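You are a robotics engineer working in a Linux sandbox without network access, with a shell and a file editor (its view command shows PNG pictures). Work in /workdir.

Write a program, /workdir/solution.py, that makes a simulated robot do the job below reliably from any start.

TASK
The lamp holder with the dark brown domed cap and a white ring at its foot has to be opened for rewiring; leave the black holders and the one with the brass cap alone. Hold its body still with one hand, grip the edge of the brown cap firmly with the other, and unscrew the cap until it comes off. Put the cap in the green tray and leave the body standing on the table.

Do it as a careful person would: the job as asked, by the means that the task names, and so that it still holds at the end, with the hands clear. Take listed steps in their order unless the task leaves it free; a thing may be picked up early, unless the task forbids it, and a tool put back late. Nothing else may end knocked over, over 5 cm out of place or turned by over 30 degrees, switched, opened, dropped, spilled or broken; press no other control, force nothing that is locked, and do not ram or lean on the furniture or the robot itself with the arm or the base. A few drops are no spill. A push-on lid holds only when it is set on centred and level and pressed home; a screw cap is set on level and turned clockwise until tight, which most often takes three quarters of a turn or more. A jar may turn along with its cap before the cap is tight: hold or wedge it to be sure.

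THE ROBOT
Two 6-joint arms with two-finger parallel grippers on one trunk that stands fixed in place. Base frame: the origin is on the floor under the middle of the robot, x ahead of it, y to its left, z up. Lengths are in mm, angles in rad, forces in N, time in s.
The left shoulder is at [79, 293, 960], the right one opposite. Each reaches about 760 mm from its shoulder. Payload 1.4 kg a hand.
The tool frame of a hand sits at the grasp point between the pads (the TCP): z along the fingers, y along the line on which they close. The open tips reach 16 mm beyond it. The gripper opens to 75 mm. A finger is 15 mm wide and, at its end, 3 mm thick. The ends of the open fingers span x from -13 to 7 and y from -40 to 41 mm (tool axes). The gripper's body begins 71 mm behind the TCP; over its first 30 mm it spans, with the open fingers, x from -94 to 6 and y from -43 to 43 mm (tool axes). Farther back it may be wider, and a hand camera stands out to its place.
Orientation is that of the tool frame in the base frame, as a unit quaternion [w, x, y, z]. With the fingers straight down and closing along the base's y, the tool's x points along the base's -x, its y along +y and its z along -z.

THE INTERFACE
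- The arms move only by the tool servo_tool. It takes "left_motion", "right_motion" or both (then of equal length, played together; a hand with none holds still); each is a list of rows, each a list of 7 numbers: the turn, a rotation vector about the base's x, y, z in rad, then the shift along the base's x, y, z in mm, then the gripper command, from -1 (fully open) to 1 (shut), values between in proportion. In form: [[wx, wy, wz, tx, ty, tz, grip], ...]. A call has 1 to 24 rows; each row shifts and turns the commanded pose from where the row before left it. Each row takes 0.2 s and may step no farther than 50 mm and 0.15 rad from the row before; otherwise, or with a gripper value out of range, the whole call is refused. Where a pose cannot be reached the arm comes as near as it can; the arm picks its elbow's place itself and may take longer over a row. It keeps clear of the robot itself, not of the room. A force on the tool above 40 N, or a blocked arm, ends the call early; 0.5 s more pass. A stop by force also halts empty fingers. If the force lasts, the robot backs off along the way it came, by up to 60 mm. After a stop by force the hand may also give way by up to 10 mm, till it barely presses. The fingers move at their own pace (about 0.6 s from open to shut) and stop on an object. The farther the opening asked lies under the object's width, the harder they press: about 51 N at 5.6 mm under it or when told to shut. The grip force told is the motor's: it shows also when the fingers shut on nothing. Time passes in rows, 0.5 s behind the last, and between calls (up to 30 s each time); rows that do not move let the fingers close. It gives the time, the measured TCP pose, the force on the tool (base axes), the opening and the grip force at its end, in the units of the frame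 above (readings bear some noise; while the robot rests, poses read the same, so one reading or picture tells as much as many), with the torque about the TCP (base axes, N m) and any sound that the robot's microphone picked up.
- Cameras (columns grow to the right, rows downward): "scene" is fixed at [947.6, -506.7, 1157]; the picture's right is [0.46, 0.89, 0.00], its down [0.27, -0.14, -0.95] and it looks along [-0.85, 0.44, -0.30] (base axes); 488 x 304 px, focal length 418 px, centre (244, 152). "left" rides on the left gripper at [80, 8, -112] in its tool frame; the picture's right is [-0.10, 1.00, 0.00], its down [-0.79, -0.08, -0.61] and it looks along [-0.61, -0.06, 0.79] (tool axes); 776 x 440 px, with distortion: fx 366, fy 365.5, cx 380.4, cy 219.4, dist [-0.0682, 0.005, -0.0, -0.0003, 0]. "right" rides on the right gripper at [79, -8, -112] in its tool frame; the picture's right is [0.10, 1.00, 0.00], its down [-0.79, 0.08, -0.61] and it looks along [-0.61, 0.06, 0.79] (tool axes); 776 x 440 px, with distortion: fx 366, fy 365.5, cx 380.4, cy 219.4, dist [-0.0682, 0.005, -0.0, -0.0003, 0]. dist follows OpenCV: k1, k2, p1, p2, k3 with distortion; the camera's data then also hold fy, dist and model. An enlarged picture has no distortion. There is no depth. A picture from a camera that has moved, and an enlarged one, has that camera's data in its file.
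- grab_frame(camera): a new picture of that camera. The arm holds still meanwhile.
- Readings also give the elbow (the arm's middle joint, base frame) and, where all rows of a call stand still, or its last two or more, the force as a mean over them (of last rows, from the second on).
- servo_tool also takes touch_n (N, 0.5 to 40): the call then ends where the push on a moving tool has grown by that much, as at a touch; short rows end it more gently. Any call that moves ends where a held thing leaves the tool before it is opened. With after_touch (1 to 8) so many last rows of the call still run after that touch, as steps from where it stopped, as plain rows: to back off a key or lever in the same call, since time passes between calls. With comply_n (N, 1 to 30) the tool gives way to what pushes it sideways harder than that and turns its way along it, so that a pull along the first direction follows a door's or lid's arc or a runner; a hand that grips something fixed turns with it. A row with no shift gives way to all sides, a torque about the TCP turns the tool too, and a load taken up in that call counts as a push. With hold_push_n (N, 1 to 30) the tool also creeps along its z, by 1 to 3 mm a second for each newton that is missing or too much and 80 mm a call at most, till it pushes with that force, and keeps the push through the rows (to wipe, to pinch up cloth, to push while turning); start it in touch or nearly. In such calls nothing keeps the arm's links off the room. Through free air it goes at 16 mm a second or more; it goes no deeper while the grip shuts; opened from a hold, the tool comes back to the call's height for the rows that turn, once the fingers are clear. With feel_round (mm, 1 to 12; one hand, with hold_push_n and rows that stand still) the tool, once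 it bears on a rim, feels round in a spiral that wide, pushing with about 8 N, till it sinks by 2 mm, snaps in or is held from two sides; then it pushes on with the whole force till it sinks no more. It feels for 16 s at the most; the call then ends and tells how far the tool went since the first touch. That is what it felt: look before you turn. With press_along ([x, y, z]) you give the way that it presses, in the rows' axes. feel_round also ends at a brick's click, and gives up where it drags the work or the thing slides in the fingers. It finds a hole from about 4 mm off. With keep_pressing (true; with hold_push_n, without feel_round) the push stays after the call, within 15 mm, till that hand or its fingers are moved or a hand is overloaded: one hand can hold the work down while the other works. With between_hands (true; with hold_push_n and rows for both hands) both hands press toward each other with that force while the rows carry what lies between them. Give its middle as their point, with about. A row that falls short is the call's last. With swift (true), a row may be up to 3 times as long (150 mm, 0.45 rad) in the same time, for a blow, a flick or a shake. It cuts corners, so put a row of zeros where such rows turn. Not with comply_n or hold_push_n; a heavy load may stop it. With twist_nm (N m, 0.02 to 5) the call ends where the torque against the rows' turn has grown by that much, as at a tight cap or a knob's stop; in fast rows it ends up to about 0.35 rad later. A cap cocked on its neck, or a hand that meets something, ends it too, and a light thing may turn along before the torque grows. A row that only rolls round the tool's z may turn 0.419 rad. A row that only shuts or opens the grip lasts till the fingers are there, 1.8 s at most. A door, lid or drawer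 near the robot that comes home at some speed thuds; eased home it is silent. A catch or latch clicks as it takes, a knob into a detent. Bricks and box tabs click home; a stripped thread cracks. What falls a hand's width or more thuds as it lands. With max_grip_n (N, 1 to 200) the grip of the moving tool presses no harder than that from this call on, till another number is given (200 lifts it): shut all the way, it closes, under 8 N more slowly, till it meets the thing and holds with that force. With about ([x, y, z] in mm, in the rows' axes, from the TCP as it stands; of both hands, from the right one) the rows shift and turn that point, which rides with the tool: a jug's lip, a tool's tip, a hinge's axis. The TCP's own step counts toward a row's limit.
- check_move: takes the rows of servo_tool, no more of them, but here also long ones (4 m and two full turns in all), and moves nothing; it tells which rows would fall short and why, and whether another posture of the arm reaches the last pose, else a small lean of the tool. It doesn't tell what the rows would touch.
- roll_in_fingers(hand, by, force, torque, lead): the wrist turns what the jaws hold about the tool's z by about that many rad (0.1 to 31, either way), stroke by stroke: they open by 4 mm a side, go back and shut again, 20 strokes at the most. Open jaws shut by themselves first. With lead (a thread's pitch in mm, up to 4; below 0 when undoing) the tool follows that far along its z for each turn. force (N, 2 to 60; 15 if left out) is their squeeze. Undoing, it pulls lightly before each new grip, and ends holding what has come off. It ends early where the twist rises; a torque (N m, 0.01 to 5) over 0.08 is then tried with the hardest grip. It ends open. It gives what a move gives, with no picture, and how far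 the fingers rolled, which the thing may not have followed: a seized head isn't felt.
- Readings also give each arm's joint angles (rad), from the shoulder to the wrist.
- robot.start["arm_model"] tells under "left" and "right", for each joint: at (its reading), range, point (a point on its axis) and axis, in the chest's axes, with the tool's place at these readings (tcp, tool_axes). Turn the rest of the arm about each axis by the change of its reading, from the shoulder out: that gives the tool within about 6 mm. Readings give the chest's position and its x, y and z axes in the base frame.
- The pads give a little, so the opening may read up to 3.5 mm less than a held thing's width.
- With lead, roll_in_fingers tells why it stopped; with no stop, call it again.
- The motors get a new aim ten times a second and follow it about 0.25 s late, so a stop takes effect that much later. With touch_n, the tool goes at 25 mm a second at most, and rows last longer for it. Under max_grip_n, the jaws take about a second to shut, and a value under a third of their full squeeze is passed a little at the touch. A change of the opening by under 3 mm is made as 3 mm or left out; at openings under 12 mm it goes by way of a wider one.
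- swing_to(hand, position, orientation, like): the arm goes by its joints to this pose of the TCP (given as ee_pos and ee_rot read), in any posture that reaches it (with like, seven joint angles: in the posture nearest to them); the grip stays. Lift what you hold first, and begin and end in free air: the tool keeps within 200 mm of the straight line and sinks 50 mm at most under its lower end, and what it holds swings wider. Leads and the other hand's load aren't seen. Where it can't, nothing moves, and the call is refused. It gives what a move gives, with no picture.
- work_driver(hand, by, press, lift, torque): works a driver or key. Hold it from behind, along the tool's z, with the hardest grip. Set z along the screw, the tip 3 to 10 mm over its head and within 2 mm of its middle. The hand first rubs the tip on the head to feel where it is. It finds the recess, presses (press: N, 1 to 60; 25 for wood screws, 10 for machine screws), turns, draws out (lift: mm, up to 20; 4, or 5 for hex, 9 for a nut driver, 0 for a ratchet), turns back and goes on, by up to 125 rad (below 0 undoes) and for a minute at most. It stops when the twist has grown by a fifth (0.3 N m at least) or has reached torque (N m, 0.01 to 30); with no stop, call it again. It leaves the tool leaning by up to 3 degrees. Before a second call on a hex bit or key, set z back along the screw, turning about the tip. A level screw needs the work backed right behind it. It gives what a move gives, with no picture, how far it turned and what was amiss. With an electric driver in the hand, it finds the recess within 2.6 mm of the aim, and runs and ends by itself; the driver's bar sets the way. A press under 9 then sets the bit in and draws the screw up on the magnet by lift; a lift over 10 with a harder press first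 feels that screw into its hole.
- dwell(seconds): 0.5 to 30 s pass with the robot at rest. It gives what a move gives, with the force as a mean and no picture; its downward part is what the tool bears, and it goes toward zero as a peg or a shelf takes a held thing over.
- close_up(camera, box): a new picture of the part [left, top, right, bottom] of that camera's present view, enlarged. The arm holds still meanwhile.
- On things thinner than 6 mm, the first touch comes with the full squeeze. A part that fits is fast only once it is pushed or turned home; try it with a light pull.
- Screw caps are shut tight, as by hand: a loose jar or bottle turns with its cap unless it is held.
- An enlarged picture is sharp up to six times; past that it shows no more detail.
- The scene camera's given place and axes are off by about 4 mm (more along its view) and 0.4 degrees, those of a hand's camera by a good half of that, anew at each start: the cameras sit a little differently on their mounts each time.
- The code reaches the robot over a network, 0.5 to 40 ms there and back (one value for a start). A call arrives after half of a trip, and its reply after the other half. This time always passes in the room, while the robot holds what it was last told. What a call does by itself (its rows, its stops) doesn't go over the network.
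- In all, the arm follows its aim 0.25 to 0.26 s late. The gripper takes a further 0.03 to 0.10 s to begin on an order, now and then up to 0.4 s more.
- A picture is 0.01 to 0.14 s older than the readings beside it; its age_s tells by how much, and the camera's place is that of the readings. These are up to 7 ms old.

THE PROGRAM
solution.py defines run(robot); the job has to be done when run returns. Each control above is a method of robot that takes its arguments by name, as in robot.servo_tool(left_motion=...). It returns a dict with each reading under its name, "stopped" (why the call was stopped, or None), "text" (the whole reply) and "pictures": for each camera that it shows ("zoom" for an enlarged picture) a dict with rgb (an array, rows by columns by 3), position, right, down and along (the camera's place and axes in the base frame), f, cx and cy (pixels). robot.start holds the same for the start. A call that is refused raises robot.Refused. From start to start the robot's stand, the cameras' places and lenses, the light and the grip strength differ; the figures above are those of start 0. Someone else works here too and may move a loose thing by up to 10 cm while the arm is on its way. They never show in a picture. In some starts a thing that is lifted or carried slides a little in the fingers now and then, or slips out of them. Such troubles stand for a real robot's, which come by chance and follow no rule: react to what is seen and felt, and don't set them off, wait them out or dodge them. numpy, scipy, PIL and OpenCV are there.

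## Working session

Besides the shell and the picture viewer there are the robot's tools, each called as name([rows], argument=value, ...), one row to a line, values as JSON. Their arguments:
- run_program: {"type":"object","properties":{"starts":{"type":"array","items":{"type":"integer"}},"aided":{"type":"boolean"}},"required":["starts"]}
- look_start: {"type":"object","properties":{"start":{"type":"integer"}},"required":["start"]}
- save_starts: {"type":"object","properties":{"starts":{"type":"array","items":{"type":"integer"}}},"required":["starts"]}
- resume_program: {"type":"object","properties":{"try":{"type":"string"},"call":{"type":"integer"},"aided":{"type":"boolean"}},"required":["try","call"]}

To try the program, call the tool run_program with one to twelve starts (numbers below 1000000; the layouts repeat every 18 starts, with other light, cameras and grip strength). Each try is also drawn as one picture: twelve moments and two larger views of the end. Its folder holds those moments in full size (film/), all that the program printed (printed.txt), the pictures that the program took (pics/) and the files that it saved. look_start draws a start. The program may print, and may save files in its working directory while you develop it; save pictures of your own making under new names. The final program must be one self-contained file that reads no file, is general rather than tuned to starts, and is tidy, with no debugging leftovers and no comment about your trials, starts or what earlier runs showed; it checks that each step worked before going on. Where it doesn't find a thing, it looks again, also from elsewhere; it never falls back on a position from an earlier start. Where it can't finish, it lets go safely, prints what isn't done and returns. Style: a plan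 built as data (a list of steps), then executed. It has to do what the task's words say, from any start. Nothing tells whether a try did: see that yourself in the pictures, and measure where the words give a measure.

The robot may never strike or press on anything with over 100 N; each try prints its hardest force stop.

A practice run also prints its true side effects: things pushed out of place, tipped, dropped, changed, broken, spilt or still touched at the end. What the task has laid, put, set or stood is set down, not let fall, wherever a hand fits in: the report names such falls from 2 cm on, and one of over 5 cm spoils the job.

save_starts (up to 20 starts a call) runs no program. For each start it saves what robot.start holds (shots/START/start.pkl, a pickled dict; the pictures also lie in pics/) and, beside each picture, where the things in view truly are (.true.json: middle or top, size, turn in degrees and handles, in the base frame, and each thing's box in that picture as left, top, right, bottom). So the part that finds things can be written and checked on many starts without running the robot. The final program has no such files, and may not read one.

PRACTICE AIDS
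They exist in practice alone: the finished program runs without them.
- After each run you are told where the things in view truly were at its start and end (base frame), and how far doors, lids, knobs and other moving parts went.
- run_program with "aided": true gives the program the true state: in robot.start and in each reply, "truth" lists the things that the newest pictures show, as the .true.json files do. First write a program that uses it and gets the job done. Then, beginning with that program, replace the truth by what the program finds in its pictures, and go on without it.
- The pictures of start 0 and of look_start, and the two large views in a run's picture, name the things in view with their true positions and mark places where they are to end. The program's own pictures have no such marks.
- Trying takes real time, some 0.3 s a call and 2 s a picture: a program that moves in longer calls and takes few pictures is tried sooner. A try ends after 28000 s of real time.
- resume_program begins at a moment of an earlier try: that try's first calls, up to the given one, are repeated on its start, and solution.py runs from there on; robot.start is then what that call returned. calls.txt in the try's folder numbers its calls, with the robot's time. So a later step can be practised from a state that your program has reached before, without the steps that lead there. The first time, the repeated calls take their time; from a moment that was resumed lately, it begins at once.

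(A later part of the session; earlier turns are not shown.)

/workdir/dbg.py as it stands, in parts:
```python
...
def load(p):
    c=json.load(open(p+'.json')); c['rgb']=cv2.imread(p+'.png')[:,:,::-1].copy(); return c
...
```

```bash
cd /workdir && ls -la && cat vis.py && cat devlib.py
```

```text
total 100
drwxr-xr-x  6 agent agent  4096 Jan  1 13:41 .
drwxr-xr-x 22 root  root   4096 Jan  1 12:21 ..
-rw-r--r--  1 agent agent  1093 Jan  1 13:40 dbg.py
-rw-r--r--  1 agent agent  2402 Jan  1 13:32 devlib.py
-rw-r--r--  1 agent agent   716 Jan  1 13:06 dump.py
-rw-r--r--  1 agent agent  2681 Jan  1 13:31 geo.py
-rw-r--r--  1 agent agent  2191 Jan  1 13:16 kin.py
-rw-r--r--  1 agent agent   523 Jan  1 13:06 mont.py
drwxr-xr-x  2 agent agent  4096 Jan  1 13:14 pics
drwxr-xr-x  7 agent agent  4096 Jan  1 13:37 runs
drwxr-xr-x 20 agent agent  4096 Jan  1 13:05 shots
-rw-r--r--  1 agent agent   774 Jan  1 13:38 show.py
-rw-r--r--  1 agent agent  3226 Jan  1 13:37 solution.py
drwxr-xr-x  3 agent agent  4096 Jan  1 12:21 start0
-rw-r--r--  1 agent agent  1496 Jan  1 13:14 t1.py
-rw-r--r--  1 agent agent   899 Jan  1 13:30 t2.py
-rw-r--r--  1 agent agent   890 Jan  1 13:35 t3.py
-rw-r--r--  1 agent agent   572 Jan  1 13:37 t4.py
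-rw-r--r--  1 agent agent  1147 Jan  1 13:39 t5.py
-rw-r--r--  1 agent agent   552 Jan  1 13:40 t6.py
-rw-r--r--  1 agent agent  2899 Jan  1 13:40 t7.py
-rw-r--r--  1 agent agent  1250 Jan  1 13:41 t8.py
-rw-r--r--  1 agent agent 11163 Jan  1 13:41 vis.py
import cv2
import numpy as np
from scipy.spatial.transform import Rotation

UP = np.array([0.0, 0.0, 1.0])

# Outline of the holder as (radius, height) from its foot to its top.
PROFILE = np.array([
    (18.0, 0.0), (18.0, 6.7), (16.3, 6.9), (16.3, 26.9), (17.1, 27.0), (17.1, 33.2),
    (17.65, 33.3), (17.65, 35.4), (17.15, 35.7), (17.1, 38.0), (16.7, 41.0), (15.65, 44.0),
    (13.8, 47.0), (11.1, 49.4), (6.1, 51.4), (6.1, 53.5), (6.8, 53.6), (6.8, 57.0)])
# Circles that show as edges: radius, height, +1 where the side toward the foot is brighter.
CREASES = ((16.3, 6.9, 1), (4.8, 57.0, 0), (6.8, 57.0, 0))


def unit(v):
    v = np.asarray(v, float)
    return v / np.maximum(np.linalg.norm(v, axis=-1, keepdims=True), 1e-9)


def turn(rotvec):
    return Rotation.from_rotvec(rotvec).as_matrix()


class View:
    """A picture together with the geometry of its camera."""

    def __init__(self, picture, shift=(0, 0, 0)):
        self.rgb = np.asarray(picture["rgb"])
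        self.height, self.width = self.rgb.shape[:2]
        self.position = np.asarray(picture["position"], float) + shift
        u, _, vt = np.linalg.svd(np.array([picture[k] for k in ("right", "down", "along")], float))
        self.axes = u @ vt
        self.focal = np.array([picture["f"], picture.get("fy") or picture["f"]], float)
        self.centre = np.array([picture["cx"], picture["cy"]], float)
        dist = picture.get("dist")
        self.k1, self.k2 = (0.0, 0.0) if dist is None else dist[:2]
        self.tone = cv2.GaussianBlur(np.log(self.rgb.astype(np.float32) + 25), (0, 0), 0.7)

    def project(self, points):
        local = (np.asarray(points, float) - self.position) @ self.axes.T
        xy = local[..., :2] / np.maximum(local[..., 2:], 1e-3)
        r2 = np.minimum((xy ** 2).sum(-1, keepdims=True), 3.0)
        return xy * (1 + self.k1 * r2 + self.k2 * r2 ** 2) * self.focal + self.centre

    def ray(self, pixels):
        seen = (np.asarray(pixels, float) - self.centre) / self.focal
        xy = seen
        for _ in range(6):
            r2 = (xy ** 2).sum(-1, keepdims=True)
            xy = seen / (1 + self.k1 * r2 + self.k2 * r2 ** 2)
        return unit(np.concatenate([xy, np.ones_like(xy[..., :1])], -1) @ self.axes)

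    def inside(self, pixels, margin=2):
        return ((pixels > margin) & (pixels < (self.width - margin, self.height - margin))).all(-1)

    def scale(self, point):
        """Pixels per mm at a point."""
        return self.focal[0] / max((point - self.position) @ self.axes[2], 1.0)

    def sample(self, pixels, image=None):
        image = self.tone if image is None else image
        flat = np.asarray(pixels, np.float32).reshape(-1, 2) - 0.5
        count = len(flat)
        flat = np.resize(flat, (-(-count // 1024) * 1024, 2)).reshape(-1, 1024, 2)
        values = cv2.remap(image, flat, None, cv2.INTER_LINEAR, borderMode=cv2.BORDER_REPLICATE)
        return values.reshape(-1, *image.shape[2:])[:count].reshape(*pixels.shape[:-1], *image.shape[2:])


def holder_outline(eye, foot, axis, profile=None):
    """Visible edges of the holder: points, the way out across each, and the sign of the step."""
    profile = PROFILE if profile is None else profile
    towards = eye - foot
    eye_z = towards @ axis
    radial = towards - eye_z * axis
    eye_r = max(np.linalg.norm(radial), 1e-3)
    e1 = unit(radial + 1e-6 * np.cross(axis, (1, 0.3, 0)))
    frame = np.array([e1, np.cross(axis, e1), axis])
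    step = np.diff(profile, axis=0)
    slope = np.arctan2(-step[:, 0], step[:, 1])
    rows = []
    for k, (r, z) in enumerate(profile):
        low = slope[k - 1] if k else -np.pi / 2
        high = slope[k] if k < len(slope) else np.pi / 2
        if high > low:
            phi = np.linspace(-np.pi, np.pi, max(12, int(r * 6)), endpoint=False)
            lean = np.arctan((eye_r * np.cos(phi) - r) / (z - eye_z + 1e-6))
            keep = (lean >= low) & (lean <= high)
            rows += [(r, z, a, b, int(z > 7)) for a, b in zip(phi[keep], lean[keep])]
        length = np.linalg.norm(step[k]) if k < len(slope) else 0
        if length > 1.5:
            count = int(length / 1.1)
            for r1, z1 in profile[k] + np.outer((np.arange(count) + 0.5) / count, step[k]):
                c = (r1 + np.tan(high) * (z1 - eye_z)) / eye_r
                if abs(c) < 1:
                    rows += [(r1, z1, s * np.arccos(c), high, int(z1 > 7)) for s in (1, -1)]
    for r, z, sign in CREASES:
        for phi in np.linspace(-np.pi, np.pi, int(r * 6), endpoint=False):
            lean = np.arctan((eye_r * np.cos(phi) - r) / (z - eye_z + 1e-6))
            if z < 50 and eye_r * np.cos(phi) > r + 0.25 * eye_r:
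                rows.append((r, z, phi, lean, 2 * sign))
            elif z > 50 and eye_z - z > 0.3 * eye_r:
                rows.append((r, z, phi, lean, 0))
    r, z, phi, lean, kind = np.array(rows).T
    points = np.stack([r * np.cos(phi), r * np.sin(phi), z], -1)
    across = np.stack([np.cos(lean) * np.cos(phi), np.cos(lean) * np.sin(phi), np.sin(lean)], -1)
    way = unit((eye_r, 0, eye_z) - points)
    path = points[:, None] + way[:, None] * np.arange(1.0, 70, 1.0)[:, None]
    solid = np.interp(path[..., 2], profile[:, 1], profile[:, 0], left=0, right=0)
    seen = (np.hypot(path[..., 0], path[..., 1]) > solid - 0.12).all(1)
    return foot + points[seen] @ frame, across[seen] @ frame, kind[seen]


def find_edges(view, pixels, normals, signs, reach):
    """Offset along each normal of the best edge within reach, and its strength."""
    steps = np.arange(-np.ceil(reach) - 1, np.ceil(reach) + 1.1, 0.5)
    along = np.stack([-normals[:, 1], normals[:, 0]], -1)
    line = pixels[:, None] + normals[:, None] * steps[:, None]
    tone = np.mean([view.sample(line + along[:, None] * s) for s in (-2.0, -1.0, 0.0, 1.0, 2.0)], 0)
    change = tone[:, 4:] - tone[:, :-4]
    steps = steps[2:-2]
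    strength = np.sqrt((change ** 2).mean(-1))
    strength = np.where(change.mean(-1) * signs[:, None] < 0, 0.35 * strength, strength)
    peak = np.zeros_like(strength, bool)
    peak[:, 1:-1] = (strength[:, 1:-1] >= strength[:, :-2]) & (strength[:, 1:-1] >= strength[:, 2:])
    merit = np.where(peak, np.sqrt(strength) * np.exp(-0.5 * (steps / (0.8 * reach)) ** 2), 0)
    best = merit.argmax(1).clip(1, len(steps) - 2)
    rows = np.arange(len(pixels))
    a, b, c = (strength[rows, best + k] for k in (-1, 0, 1))
    fine = 0.25 * (a - c) / np.minimum(a - 2 * b + c, -1e-6)
    return steps[best] + fine.clip(-0.3, 0.3), np.where(merit[rows, best] > 0, b, 0)


def image_normals(view, points, across):
    pixels = view.project(points)
    tangent = np.cross(across, points - view.position)
    along = unit(view.project(points + 0.1 * unit(tangent)) - pixels)
    normals = np.stack([-along[:, 1], along[:, 0]], -1)
    outward = ((view.project(points + 0.1 * across) - pixels) * normals).sum(-1, keepdims=True)
    return pixels, normals * np.sign(outward)


def fit_edges(view, outline, pivot, motions, prior, reaches):
    """Moves an outline onto the picture's edges.

    outline(x) gives points, directions and signs for the parameters x; motions holds the shift
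    and the turn about pivot of each parameter; prior is (start, mean, sigma).
    Returns the parameters, their standard errors and the share of the outline that was found.
    """
    x, mean, sigma = (np.array(v, float) for v in prior)
    scale = view.scale(pivot)
    for reach in reaches:
        points, across, signs = outline(x)
        pixels, normals = image_normals(view, points, across)
        usable = view.inside(pixels, 4)
        if usable.sum() < 15:
            return x, sigma, 0.0
        points, pixels, normals, signs = points[usable], pixels[usable], normals[usable], signs[usable]
        offsets, strength = find_edges(view, pixels, normals, signs, max(reach * scale, 1.6))
        moved = points + 0.01 * (motions[:, None, :3] + np.cross(motions[:, None, 3:], points - pivot))
        jacobian = ((view.project(moved) - pixels) * normals).sum(-1).T / 0.01
        trust = np.clip((strength - 0.02) / 0.2, 0, 1)
        noise = max(0.3 * reach * scale, 0.55)
        delta = np.zeros_like(x)
        for _ in range(5):
            residual = offsets - jacobian @ delta
            weight = trust / (1 + (residual / noise) ** 2) ** 2 / (2.5 * noise) ** 2
            information = (jacobian.T * weight) @ jacobian + np.diag(sigma ** -2)
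            delta = np.linalg.solve(information, (jacobian.T * weight) @ offsets + (mean - x) / sigma ** 2)
        x = x + delta
    found = (np.abs(residual) < 2 * noise) & (strength > 0.05)
    fit_edges.last = pixels, normals, offsets, found, points, residual / scale
    return x, np.sqrt(np.diag(np.linalg.inv(information))), found.mean()


def search_outline(view, points, across, signs, shifts):
    """The one of these shifts that lays an outline best onto the picture's edges."""
    pixels, normals = image_normals(view, points, across)
    middle = points.mean(0)
    gap = max(1.0 * view.scale(middle), 1.2)
    soft = cv2.GaussianBlur(view.tone.mean(-1), (0, 0), 0.6 * gap)
    placed = view.project(points + shifts[:, None])
    change = view.sample(placed + gap * normals, soft) - view.sample(placed - gap * normals, soft)
    merit = np.where(signs != 0, change * signs, 0.5 * np.abs(change)).clip(-0.15, 0.45)
    score = (merit * view.inside(placed)).mean(1)
    return shifts[score.argmax()], score.max()


def fit_holder(view, foot, axis, spread, lean_spread, hidden=None, profile=None):
    """Foot and axis of the holder near a guess, the standard errors, and the share of outline found."""
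    sideways = unit(np.cross(axis, (1, 0, 0)))
    leans = np.array([sideways, np.cross(axis, sideways)])
    middle = foot + 30 * axis

    def pose(x):
        new_axis = turn(x[3:] @ leans) @ axis
        return middle + x[:3] - 30 * new_axis, new_axis

    def outline(x, masked=True):
        points, across, kind = holder_outline(view.position, *pose(x), profile)
        across[kind == 2] *= -np.sign(across[kind == 2] @ axis)[:, None]
        keep = ~hidden(points) if hidden and masked else np.ones(len(points), bool)
        return points[keep], across[keep], np.minimum(kind[keep], 1)

    x = np.zeros(5)
    if spread > 2:
        sight = unit(middle - view.position)
        right = unit(np.cross(view.axes[1], sight))
        basis = np.array([right, np.cross(sight, right), sight])
        for span, pitch, depth in ((spread, 1.5, np.linspace(-1, 1, 5) * min(spread, 24)),
                                   (2.0, 0.7, np.linspace(-8, 8, 7))):
            side = np.arange(-span, span + 0.1, pitch)
            shifts = np.stack(np.meshgrid(side, side, depth), -1).reshape(-1, 3) @ basis
            x[:3] += search_outline(view, *(v[::2] for v in outline(x, span < 3)), shifts)[0]
    motions = np.block([[np.eye(3), np.zeros((3, 3))], [np.zeros((2, 3)), leans]])
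    sigma = [spread] * 3 + [lean_spread] * 2
    x, error, share = fit_edges(view, outline, middle + x[:3], motions, (x, np.zeros(5), sigma),
                                (2.0, 1.5, 1.0, 0.7, 0.5, 0.4))
    return (*pose(x), error, share)
import numpy as np, pickle
from scipy.spatial.transform import Rotation as Rot
np.set_printoptions(precision=1,suppress=True,linewidth=160)
def rod(a,t): return Rot.from_rotvec(np.array(a,float)*t).as_matrix()
def lean(az,th): return rod([0,0,1],np.radians(az))@rod([0,1,0],np.radians(th))@np.diag([-1.,1,-1])
def proj(p,X):
    d=np.array(X)-p['position']; z=d@p['along']
    return np.stack([p['cx']+p['f']*(d@p['right'])/z, p['cy']+p['f']*(d@p['down'])/z],-1)
class Dev:
    def __init__(s,robot):
        s.r=robot; s.st=dict(robot.start); s.g={'left':-1,'right':-1}; s.log=[]; s.cmd={h:s.pose(h) for h in s.g}
    def upd(s,r):
        s.st.update(r); return r
    def pose(s,h):
        q=s.st[h+'_ee_rot']; return np.array(s.st[h+'_ee_pos']),Rot.from_quat([*q[1:],q[0]]).as_matrix()
    def rows(s,h,p,R,v=30,w=0.12,n=None):
        p0,R0=s.cmd[h]; dp=np.array(p)-p0; dw=Rot.from_matrix(R@R0.T).as_rotvec()
        n=n or max(1,int(np.ceil(max(np.linalg.norm(dp)/v,np.linalg.norm(dw)/w))))
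        return [[*map(float,dw/n),*map(float,dp/n),s.g[h]]]*n
    def move(s,h,p,R,g=None,v=30,w=0.12,**k):
        if g is not None: s.g[h]=g
        rows=s.rows(h,p,R,v,w)
        for i in range(0,len(rows),24):
            r=s.upd(s.r.servo_tool(**{h+'_motion':rows[i:i+24]},**k))
            if r['stopped']: print('STOP',r['stopped']); break
        p1,R1=s.pose(h); s.cmd[h]=(np.array(p,float),R) if not r['stopped'] else (p1,R1)
        print(h,'t',r['time'],'at',p1,'err',p1-p,'rot err',np.degrees(Rot.from_matrix(R1@R.T).as_rotvec()),'F',r[h+'_ft_force'],'open',r[h+'_opening'],'q',r[h+'_joint angles'])
        ex=[l for l in r['text'].split('\n') if not l.startswith(('time','left_','right_','chest')) and 'allow a turn' not in l]
        if ex: print('   ',ex)
        return r
    def zoom(s,cam,X,half,pic=None):
        p=pic or s.r.start['pictures'][cam]; u,v=proj(p,X); H,W=p['rgb'].shape[:2]
        hv=half*H/W
        u=np.clip(u,half,W-half); v=np.clip(v,hv,H-hv)
        z=s.r.close_up(camera=cam,box=[int(u-half),int(v-hv),int(u+half),int(v+hv)])['pictures']['zoom']
        s.keep(cam+'_zoom',z); return z
    def grab(s,cam):
        z=s.r.grab_frame(camera=cam)['pictures'][cam]; s.keep(cam,z); return z
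    def keep(s,name,z):
        s.log.append(dict(name=name,pic=z,st={k:v for k,v in s.st.items() if k!='pictures'}))
    def save(s): pickle.dump(s.log,open('log.pkl','wb'))
```

```bash
cd /workdir && cat kin.py geo.py dbg.py show.py && cat solution.py | tail -80
```

```text
import pickle,numpy as np
from scipy.spatial.transform import Rotation as Rot
from scipy.optimize import least_squares
S=pickle.load(open('shots/0/start.pkl','rb'))
CH=np.array(S['chest position'])
IDX=[0,1,3,4,5,6]
def rod(a,t):
    K=np.array([[0,-a[2],a[1]],[a[2],0,-a[0]],[-a[1],a[0],0]])
    return np.eye(3)+np.sin(t)*K+(1-np.cos(t))*K@K
class Arm:
    def __init__(s,side,S=S):
        m=S['arm_model'][side]
        s.at=np.array(m['at'])[IDX]; s.rng=np.array(m['range'])[IDX]; s.pt=np.array(m['point'])[IDX]+S['chest position']; s.ax=np.array(m['axis'])[IDX]
        s.ax/=np.linalg.norm(s.ax,axis=1)[:,None]
        s.tcp=np.array(m['tcp'])+S['chest position']; s.R=np.array(m['tool_axes']).T
    def fk(s,q,full=False):
        R=np.eye(3);t=np.zeros(3);P=[];A=[]
        for i in range(6):
            P.append(R@s.pt[i]+t);A.append(R@s.ax[i])
            r=rod(s.ax[i],q[i]-s.at[i]); t=t+R@(s.pt[i]-r@s.pt[i]); R=R@r
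        if full: return R@s.tcp+t,R@s.R,np.array(P),np.array(A)
        return R@s.tcp+t,R@s.R
    def ik(s,p,R,q0=None):
        q=s.at.copy() if q0 is None else q0.copy()
        for it in range(100):
            t,r,P,A=s.fk(q,True)
            e=np.r_[(p-t)/200,Rot.from_matrix(R@r.T).as_rotvec()]
            if np.abs(e).max()<1e-4: break
            J=np.vstack([np.cross(A,t-P).T/200,A.T])
            d=np.linalg.solve(J.T@J+1e-3*np.eye(6),J.T@e)
            q+=d*min(1,0.3/np.abs(d).max())
        m=np.minimum(q-s.rng[:,0],s.rng[:,1]-q)
        return q,np.abs(e).max(),m
def lean(az,th):
    "back of the hand toward azimuth az (deg); th>0: camera up (B), th<0: camera down, back toward az+180"
    R0=np.diag([-1.,1,-1])
    return rod([0,0,1],np.radians(az))@rod([0,1,0],np.radians(th))@R0
if __name__=='__main__':
    print(lean(0,40))
    for H in ([420,-90],[470,-40],[520,-90]):
      for side in ('left','right'):
        a=Arm(side)
        for th,z in ((42,785),(55,805),(-55,805)):
            out=[]
            for az in range(-180,180,15):
                q,e,m=a.ik(np.r_[H,z],lean(az,th))
                if e<1e-3 and m.min()>0: out.append(f'{az}:{np.degrees(m.min()):.0f}(j{m.argmin()})')
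            print(H,side,th,' '.join(out))
import numpy as np
from scipy.spatial import ConvexHull,cKDTree
from kin import rod,lean,Arm
def surf(V,step=2.0):
    V=np.array(V,float);h=ConvexHull(V);P=[]
    for s in h.simplices:
        a,b,c=V[s]; n=int(max(np.linalg.norm(a-b),np.linalg.norm(a-c),np.linalg.norm(b-c))/step)+1
        i,j=np.mgrid[:n+1,:n+1]; m=i+j<=n
        P.append(a+np.outer(i[m]/n,b-a)+np.outer(j[m]/n,c-a))
    P=np.vstack(P); _,k=np.unique(np.round(P/step*1.5),axis=0,return_index=True)
    return np.vstack([P[k],V])
def box(x,y,z): return [[a,b,c] for a in x for b in y for c in z]
def hand(side,op):
    w=op/2; F=[];U=[]
    for s in (1,-1):
        th=lambda z:3+19*max(0,(16-z)/62)**1.4 if z>-46 else 22
        for poly in ([(7,16),(-5,16),(-46,-26),(7,-26)],[(7,-26),(-46,-26),(-66,-38),(-91,-46),(-91,-62),(7,-62)]):
            F.append(surf([[x,s*(w+t),z] for x,z in poly for t in (0,th(z))],1.5))
    U.append(surf(box((-94,6),(-43,43),(-64,-85)),3))
    U.append(surf(box((-94,-70),(-16,16),(-85,-108)),3))
    U.append(surf([[-44+29*np.cos(a),29*np.sin(a),z] for a in np.arange(0,6.28,.4) for z in (-85,-200)],4))
    cy=8 if side=='left' else -8
    U.append(surf(box((-16,75),(-4+cy/2,4+cy/2),(-117,-125)),2))
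    C=np.array(box((-10.5,10.5),(-10.5,10.5),(-10.5,10.5)))@rod([0,1,0],np.radians(-37.6)).T+[83,cy,-120]
    U.append(surf(C,2))
    return np.vstack(F),np.vstack(U)
def place(P,p,R): return P@R.T+p
def hold_pose(th,az=180,past=5,low=4):
    R=lean(az,th); f=-np.array([np.cos(np.radians(az)),np.sin(np.radians(az)),0])
    p=f*(past-(R@[7,0,16])@f)
    p[2]=low-min((R@[-5,0,16])[2],(R@[-91,0,-46])[2])
    return p,R
def cap_pose(th,az,past=4,zc=34):
    R=lean(az,th)
    c=np.array([7,0,16.]) if th>0 else np.array([-5,0,16.])
    if abs(th)<15: pt=np.array([1,0,16.])
    else:
        k=min(12,past/np.cos(np.radians(th))); pt=c-np.sign(th)*np.array([k,0,0])
    return np.array([0,0,zc])-R@pt,R
if __name__=='__main__':
    HF,HU=hand('right',33); CF,CU=hand('left',44)
    for th1 in (30,38,42):
        p,R=hold_pose(th1); print('hold',th1,p.round(1),'corner z',(p+R@[7,0,16])[2].round(1))
        hf,hu=place(HF,p,R),place(HU,p,R)
        T=cKDTree(np.vstack([hf,hu]))
        print('      rel',*[f'{a:5d}' for a in range(-90,91,15)])
        for th2 in (0,20,30,40,45,50,-45,-55,-62):
            o=[]
            for rel in range(-90,91,15):
                p2,R2=cap_pose(th2,rel+(0 if th2>=0 else 180))
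                c=place(np.vstack([CF,CU]),p2,R2); d=T.query(c,distance_upper_bound=40)[0].clip(0,40)
                lo=c[:,2]<70
                o.append(f'{d[lo].min():2.0f}/{d[~lo].min():2.0f}')
            print(f'{th2:4d} z{c[:,2].min():3.0f}',*o)
import pickle,cv2,numpy as np,json
import vis
from scipy.spatial.transform import Rotation as Rot
np.set_printoptions(precision=2,suppress=True,linewidth=170)
def pose(st,h):
    q=st[h+'_ee_rot']; return np.array(st[h+'_ee_pos']),Rot.from_quat([*q[1:],q[0]]).as_matrix()
def load(p):
    c=json.load(open(p+'.json')); c['rgb']=cv2.imread(p+'.png')[:,:,::-1].copy(); return c
def overlay(v,last,size=480,label=''):
    px,n,off,found=last[:4]
    c=(px.min(0)+px.max(0))/2; r=(px.max(0)-px.min(0)).max()*0.6; s=size/2/r
    M=np.array([[s,0,size/2-s*c[0]+s/2-.5],[0,s,size/2-s*c[1]+s/2-.5]])
    im=cv2.warpAffine(v.rgb[:,:,::-1].copy(),M,(size,size),flags=cv2.INTER_CUBIC)
    im=(255*(im/255.)**0.7).astype(np.uint8)
    for p,f in zip(px,found):
        q=(p-c)*s+size/2; cv2.circle(im,(int(q[0]),int(q[1])),1,(0,255,0) if f else (0,0,255),-1)
    cv2.putText(im,label,(4,18),0,0.55,(0,255,255),2)
    return im
def tile(T,cols=4,out='pics/a.png'):
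    T=list(T)
    while len(T)%cols: T.append(T[0]*0)
    cv2.imwrite(out,np.vstack([np.hstack(T[i:i+cols]) for i in range(0,len(T),cols)]))
import pickle,cv2,numpy as np,sys
def sheet(ims,cols=3,w=660,out='pics/a.png',gam=0.75):
    T=[]
    for k,im in ims:
        h=int(w*440/776); s=min(w/im.shape[1],h/im.shape[0])
        t=np.zeros((h,w,3),np.uint8); r=cv2.resize(im[:,:,::-1],None,fx=s,fy=s,interpolation=cv2.INTER_AREA if s<1 else cv2.INTER_CUBIC)[:h,:w]
        t[:r.shape[0],:r.shape[1]]=255*(r/255.)**gam
        cv2.putText(t,str(k),(4,18),0,0.6,(0,255,255),2); T.append(t)
    while len(T)%cols: T.append(T[0]*0)
    cv2.imwrite(out,np.vstack([np.hstack(T[i:i+cols]) for i in range(0,len(T),cols)]))
if __name__=='__main__':
    L=pickle.load(open(sys.argv[1]+'/log.pkl','rb'))
    idx=list(map(int,sys.argv[2:])) or range(len(L))
    sheet([(f"{i} {L[i]['name']}",L[i]['pic']['rgb']) for i in idx])
import numpy as np, pickle
from scipy.spatial.transform import Rotation as Rot
np.set_printoptions(precision=1,suppress=True,linewidth=160)
def rod(a,t): return Rot.from_rotvec(np.array(a,float)*t).as_matrix()
def lean(az,th): return rod([0,0,1],np.radians(az))@rod([0,1,0],np.radians(th))@np.diag([-1.,1,-1])
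def proj(p,X):
    d=np.array(X)-p['position']; z=d@p['along']
    return np.stack([p['cx']+p['f']*(d@p['right'])/z, p['cy']+p['f']*(d@p['down'])/z],-1)
class Dev:
    def __init__(s,robot):
        s.r=robot; s.st=dict(robot.start); s.g={'left':-1,'right':-1}; s.log=[]; s.cmd={h:s.pose(h) for h in s.g}
    def upd(s,r):
        s.st.update(r); return r
    def pose(s,h):
        q=s.st[h+'_ee_rot']; return np.array(s.st[h+'_ee_pos']),Rot.from_quat([*q[1:],q[0]]).as_matrix()
    def rows(s,h,p,R,v=30,w=0.12,n=None):
        p0,R0=s.cmd[h]; dp=np.array(p)-p0; dw=Rot.from_matrix(R@R0.T).as_rotvec()
        n=n or max(1,int(np.ceil(max(np.linalg.norm(dp)/v,np.linalg.norm(dw)/w))))
        return [[*map(float,dw/n),*map(float,dp/n),s.g[h]]]*n
    def move(s,h,p,R,g=None,v=30,w=0.12,**k):
        if g is not None: s.g[h]=g
        rows=s.rows(h,p,R,v,w)
        for i in range(0,len(rows),24):
            r=s.upd(s.r.servo_tool(**{h+'_motion':rows[i:i+24]},**k))
            if r['stopped']: print('STOP',r['stopped']); break
        p1,R1=s.pose(h); s.cmd[h]=(np.array(p,float),R) if not r['stopped'] else (p1,R1)
        print(h,'t',r['time'],'at',p1,'err',p1-p,'rot err',np.degrees(Rot.from_matrix(R1@R.T).as_rotvec()),'F',r[h+'_ft_force'],'open',r[h+'_opening'],'q',r[h+'_joint angles'])
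        ex=[l for l in r['text'].split('\n') if not l.startswith(('time','left_','right_','chest')) and 'allow a turn' not in l]
        if ex: print('   ',ex)
        return r
    def zoom(s,cam,X,half,pic=None):
        p=pic or s.r.start['pictures'][cam]; u,v=proj(p,X); H,W=p['rgb'].shape[:2]
        hv=half*H/W
        u=np.clip(u,half,W-half); v=np.clip(v,hv,H-hv)
        z=s.r.close_up(camera=cam,box=[int(u-half),int(v-hv),int(u+half),int(v+hv)])['pictures']['zoom']
        s.keep(cam+'_zoom',z); return z
    def grab(s,cam):
        z=s.r.grab_frame(camera=cam)['pictures'][cam]; s.keep(cam,z); return z
    def keep(s,name,z):
        s.log.append(dict(name=name,pic=z,st={k:v for k,v in s.st.items() if k!='pictures'}))
    def save(s): pickle.dump(s.log,open('log.pkl','wb'))
def run(robot):
    d=Dev(robot)
    H=np.array([t['centre'] for t in robot.start['truth'] if t['name']=='brown lamp holder'][0]); H[2]=760
    d.move('left',[330,140,960],lean(0,0))
    d.move('right',[340,-170,900],lean(-85,0),g=-0.4)
    def shoot(h,X,half):
        p=d.grab(h); d.zoom(h,X,half,p)
    for off in ([0,-25,80],[0,-25,50],[0,-18,42]):
        d.move('right',H+off,lean(-88,30)); shoot('right',H+[0,0,30],150)
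    d.move('right',H+[0,-25,90],lean(-88,30))
    d.move('right',H+[-60,-150,140],lean(-88,10))
    d.move('left',H+[-20,80,140],lean(-50,-45),g=-0.4)
    shoot('left',H+[0,0,30],170)
    for off,az,th in (([-30,40,85],-30,-55),([-45,20,65],-15,-60),([-30,5,58],-5,-60)):
        d.move('left',H+off,lean(az,th)); shoot('left',H+[0,0,30],190)
        d.zoom('scene',H+[-40,0,50],130)
    d.save()
```

View /workdir/start0/pics/000_scene.png

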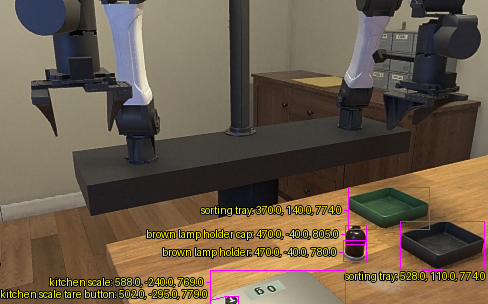

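```bash
cd /workdir && cat t8.py && ls runs/006_start1 runs/006_start1/pics && cat runs/006_start1/printed.txt && python -c "
import json;print(json.dumps(json.load(open('shots/1/pics/000_scene.true.json'))))" ; ls shots/1/pics; nproc
```

```text
from dbg import *
L=pickle.load(open('runs/006_start1/log.pkl','rb'))
e=L[4]; p,R=pose(e['st'],'right'); w=e['st']['right_opening']/2
for e in (L[4],L[5]):
  v=vis.View(e['pic']); C=(v.position-p)@R
  g=cv2.resize(v.rgb[...,0].astype(np.float32),None,fx=6,fy=6,interpolation=cv2.INTER_CUBIC)
  m=(cv2.GaussianBlur(g,(0,0),2)<125).astype(np.uint8)
  cs=cv2.findContours(m,cv2.RETR_LIST,cv2.CHAIN_APPROX_NONE)[0]
  pts=np.vstack([c[:,0] for c in cs if len(c)>1500 and c[:,0,1].max()>6*400])/6+1/12
  d=v.ray(pts)@R
  ang=np.degrees(np.arctan2(-d[:,0],d[:,2])); lat=d[:,1]/np.hypot(d[:,0],d[:,2])
  print(C, 'tip angle',ang[np.abs(lat)<.5].min())
  for a in list(np.arange(30,38,.5))+list(range(38,56,2)):
    k=(np.abs(ang-a)<0.04)&(np.abs(lat)<.8); l=np.sort(lat[k])
    if len(l)<4: continue
    groups=[x.mean() for x in np.split(l,np.where(np.diff(l)>.008)[0]+1)]
    if len(groups)!=4: print(a,np.array(groups)); continue
    dist=2*w/(groups[2]-groups[1]); u=np.array([-np.sin(np.radians(a)),np.cos(np.radians(a))])
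    P=C[[0,2]]+dist*u
    do=(C[0]-5.2)/-u[0]
    print(a,'inner xz',P,'ymid %.2f'%(C[1]+dist*(groups[2]+groups[1])/2),' outer z %.1f th %.2f ymid %.2f'%(C[2]+do*u[1],do*(groups[3]-groups[0])/2-w,C[1]+do*(groups[3]+groups[0])/2))
runs/006_start1:
calls.txt
film
film.png
log.pkl
pics
printed.txt
solution.py

runs/006_start1/pics:
000_left.json
000_left.png
000_right.json
000_right.png
000_scene.json
000_scene.png
005_right.json
005_right.png
006_zoom.json
006_zoom.png
008_right.json
008_right.png
009_zoom.json
009_zoom.png
011_right.json
011_right.png
012_zoom.json
012_zoom.png
017_left.json
017_left.png
018_zoom.json
018_zoom.png
020_left.json
020_left.png
021_zoom.json
021_zoom.png
022_zoom.json
022_zoom.png
024_left.json
024_left.png
025_zoom.json
025_zoom.png
026_zoom.json
026_zoom.png
028_left.json
028_left.png
029_zoom.json
029_zoom.png
030_zoom.json
030_zoom.png
left t 0.9 at [330.2 138.3 958.1] err [ 0.2 -1.7 -1.9] rot err [ 0.2  0.  -0.1] F [-2.1, -0.7, -0.8] open 75.0 q [0.476, 0.316, 0.0, 1.546, 1.281, 1.574, 0.475]
right t 4.1 at [ 339.3 -168.4  898.5] err [-0.7  1.6 -1.5] rot err [0.1 0.7 0.7] F [1.3, 1.3, 0.1] open 53.0 q [0.298, 0.155, 0.0, 1.988, 1.009, 1.566, 1.768]
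right t 5.6 at [ 418.  -114.2  841.3] err [-2.   0.8  1.3] rot err [-0.4 -0.2  0.2] F [-3.4, 0.1, 0.5] open 53.0 q [0.178, 0.548, 0.0, 1.888, 0.625, 1.061, 1.731]
right t 6.3 at [ 422.3 -113.6  813.6] err [2.3 1.4 3.6] rot err [-0.4 -0.7  0.2] F [3.1, 0.4, 0.3] open 53.0 q [0.178, 0.62, 0.0, 1.902, 0.527, 1.061, 1.731]
right t 7.1 at [ 423.5 -110.1  805.7] err [ 3.5 -2.1  3.7] rot err [-0.2 -0.8 -0.1] F [-0.2, -0.1, 1.8] open 53.0 q [0.187, 0.644, 0.0, 1.904, 0.494, 1.061, 1.745]
right t 8.0 at [ 417.  -114.   843.3] err [-3.   1.  -6.7] rot err [-0.6  0.7  0.1] F [1.3, 1.1, -1.8] open 53.0 q [0.18, 0.548, 0.0, 1.876, 0.651, 1.061, 1.735]
right t 9.5 at [ 363.  -237.5  898.5] err [ 3.   2.5 -1.5] rot err [ 0.3  0.1 -0.3] F [6.6, 0.9, -0.4] open 53.0 q [-0.035, 0.195, 0.0, 1.983, 0.976, 1.391, 1.504]
left t 12.0 at [401.8  -8.7 905. ] err [1.8 1.3 5. ] rot err [-0.4 -0.4  0.7] F [-0.5, 0.3, 2.8] open 53.0 q [0.705, 0.281, 0.0, 1.974, 0.098, 1.461, -0.11]
left t 13.4 at [391.3 -51.1 850.5] err [ 1.3 -1.1  5.5] rot err [-0.1 -0.1 -0.2] F [0.2, 1.6, 1.9] open 53.0 q [0.899, 0.445, 0.0, 2.117, -0.351, 1.873, 0.22]
left t 14.5 at [374.2 -68.8 826.7] err [-0.8  1.2  1.7] rot err [ 0.1  0.1 -0.2] F [-1.9, 4.7, 2.3] open 53.0 q [1.044, 0.574, 0.0, 2.07, -0.387, 2.225, 0.459]
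left t 15.5 at [389.8 -84.9 820.8] err [-0.2  0.1  2.8] rot err [-0.5 -0.2 -0.4] F [-2.4, 7.2, 1.5] open 53.0 q [1.061, 0.688, 0.0, 1.862, -0.195, 2.363, 0.627]
{"time_s": 0.0, "things": [{"name": "brown lamp holder", "centre": [420.0, -90.0, 780.0], "size": [36.0, 36.0, 41.0], "yaw": 180.0, "tilt": 0, "foot_top_z": [760.0, 801.0], "box": [167, 272, 194, 299]}, {"name": "sorting tray", "centre": [320.0, 90.0, 774.0], "size": [110.0, 130.0, 28.0], "yaw": 180.0, "tilt": 0, "foot_top_z": [760.0, 788.0], "box": [263, 233, 353, 279]}, {"name": "brown lamp holder cap", "centre": [420.0, -90.0, 805.0], "size": [36.0, 36.0, 24.0], "yaw": 180.0, "tilt": 0, "foot_top_z": [793.0, 817.0], "box": [167, 251, 194, 276]}, {"name": "sorting tray", "centre": [478.0, 60.0, 774.0], "size": [84.0, 120.0, 28.0], "yaw": 179.0, "tilt": 0, "foot_top_z": [760.0, 788.0], "box": [245, 280, 346, 304]}, {"name": "kitchen scale tare button", "centre": [452.0, -345.0, 779.0], "handles": [[452.0, -345.0, 781.0]], "moves": "slides", "axis": [0.0, 0.0, -1.0], "now": -0.0, "shut_open": [0.0, 2.0]}, {"name": "kitchen scale", "centre": [538.0, -290.0, 769.0], "size": [170.0, 220.0, 18.0], "yaw": -90.0, "tilt": 0, "foot_top_z": [760.0, 778.0], "box": [0, 281, 91, 304]}, {"name": "screwdriver", "centre": [445.0, 399.0, 768.0], "size": [22.0, 19.0, 159.0], "yaw": 0.0, "tilt": 92, "foot_top_z": [756.0, 780.0]}, {"name": "dusting brush", "centre": [670.0, -150.0, 768.0], "size": [220.0, 51.0, 17.0], "yaw": -6.0, "tilt": 0, "foot_top_z": [760.0, 777.0], "handles": [[606.0, -144.0, 768.0]]}, {"name": "bulb carton", "centre": [686.0, 295.0, 785.0], "size": [47.0, 83.0, 50.0], "yaw": 178.0, "tilt": 0, "foot_top_z": [760.0, 810.0]}]}
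000_left.json
000_left.png
000_left.true.json
000_right.json
000_right.png
000_right.true.json
000_scene.json
000_scene.png
000_scene.true.json
2
```

```bash
cd /workdir && python show.py runs/006_start1 0 1 4 5 6 11 12 14 15 16
```

```text
(no output)
```

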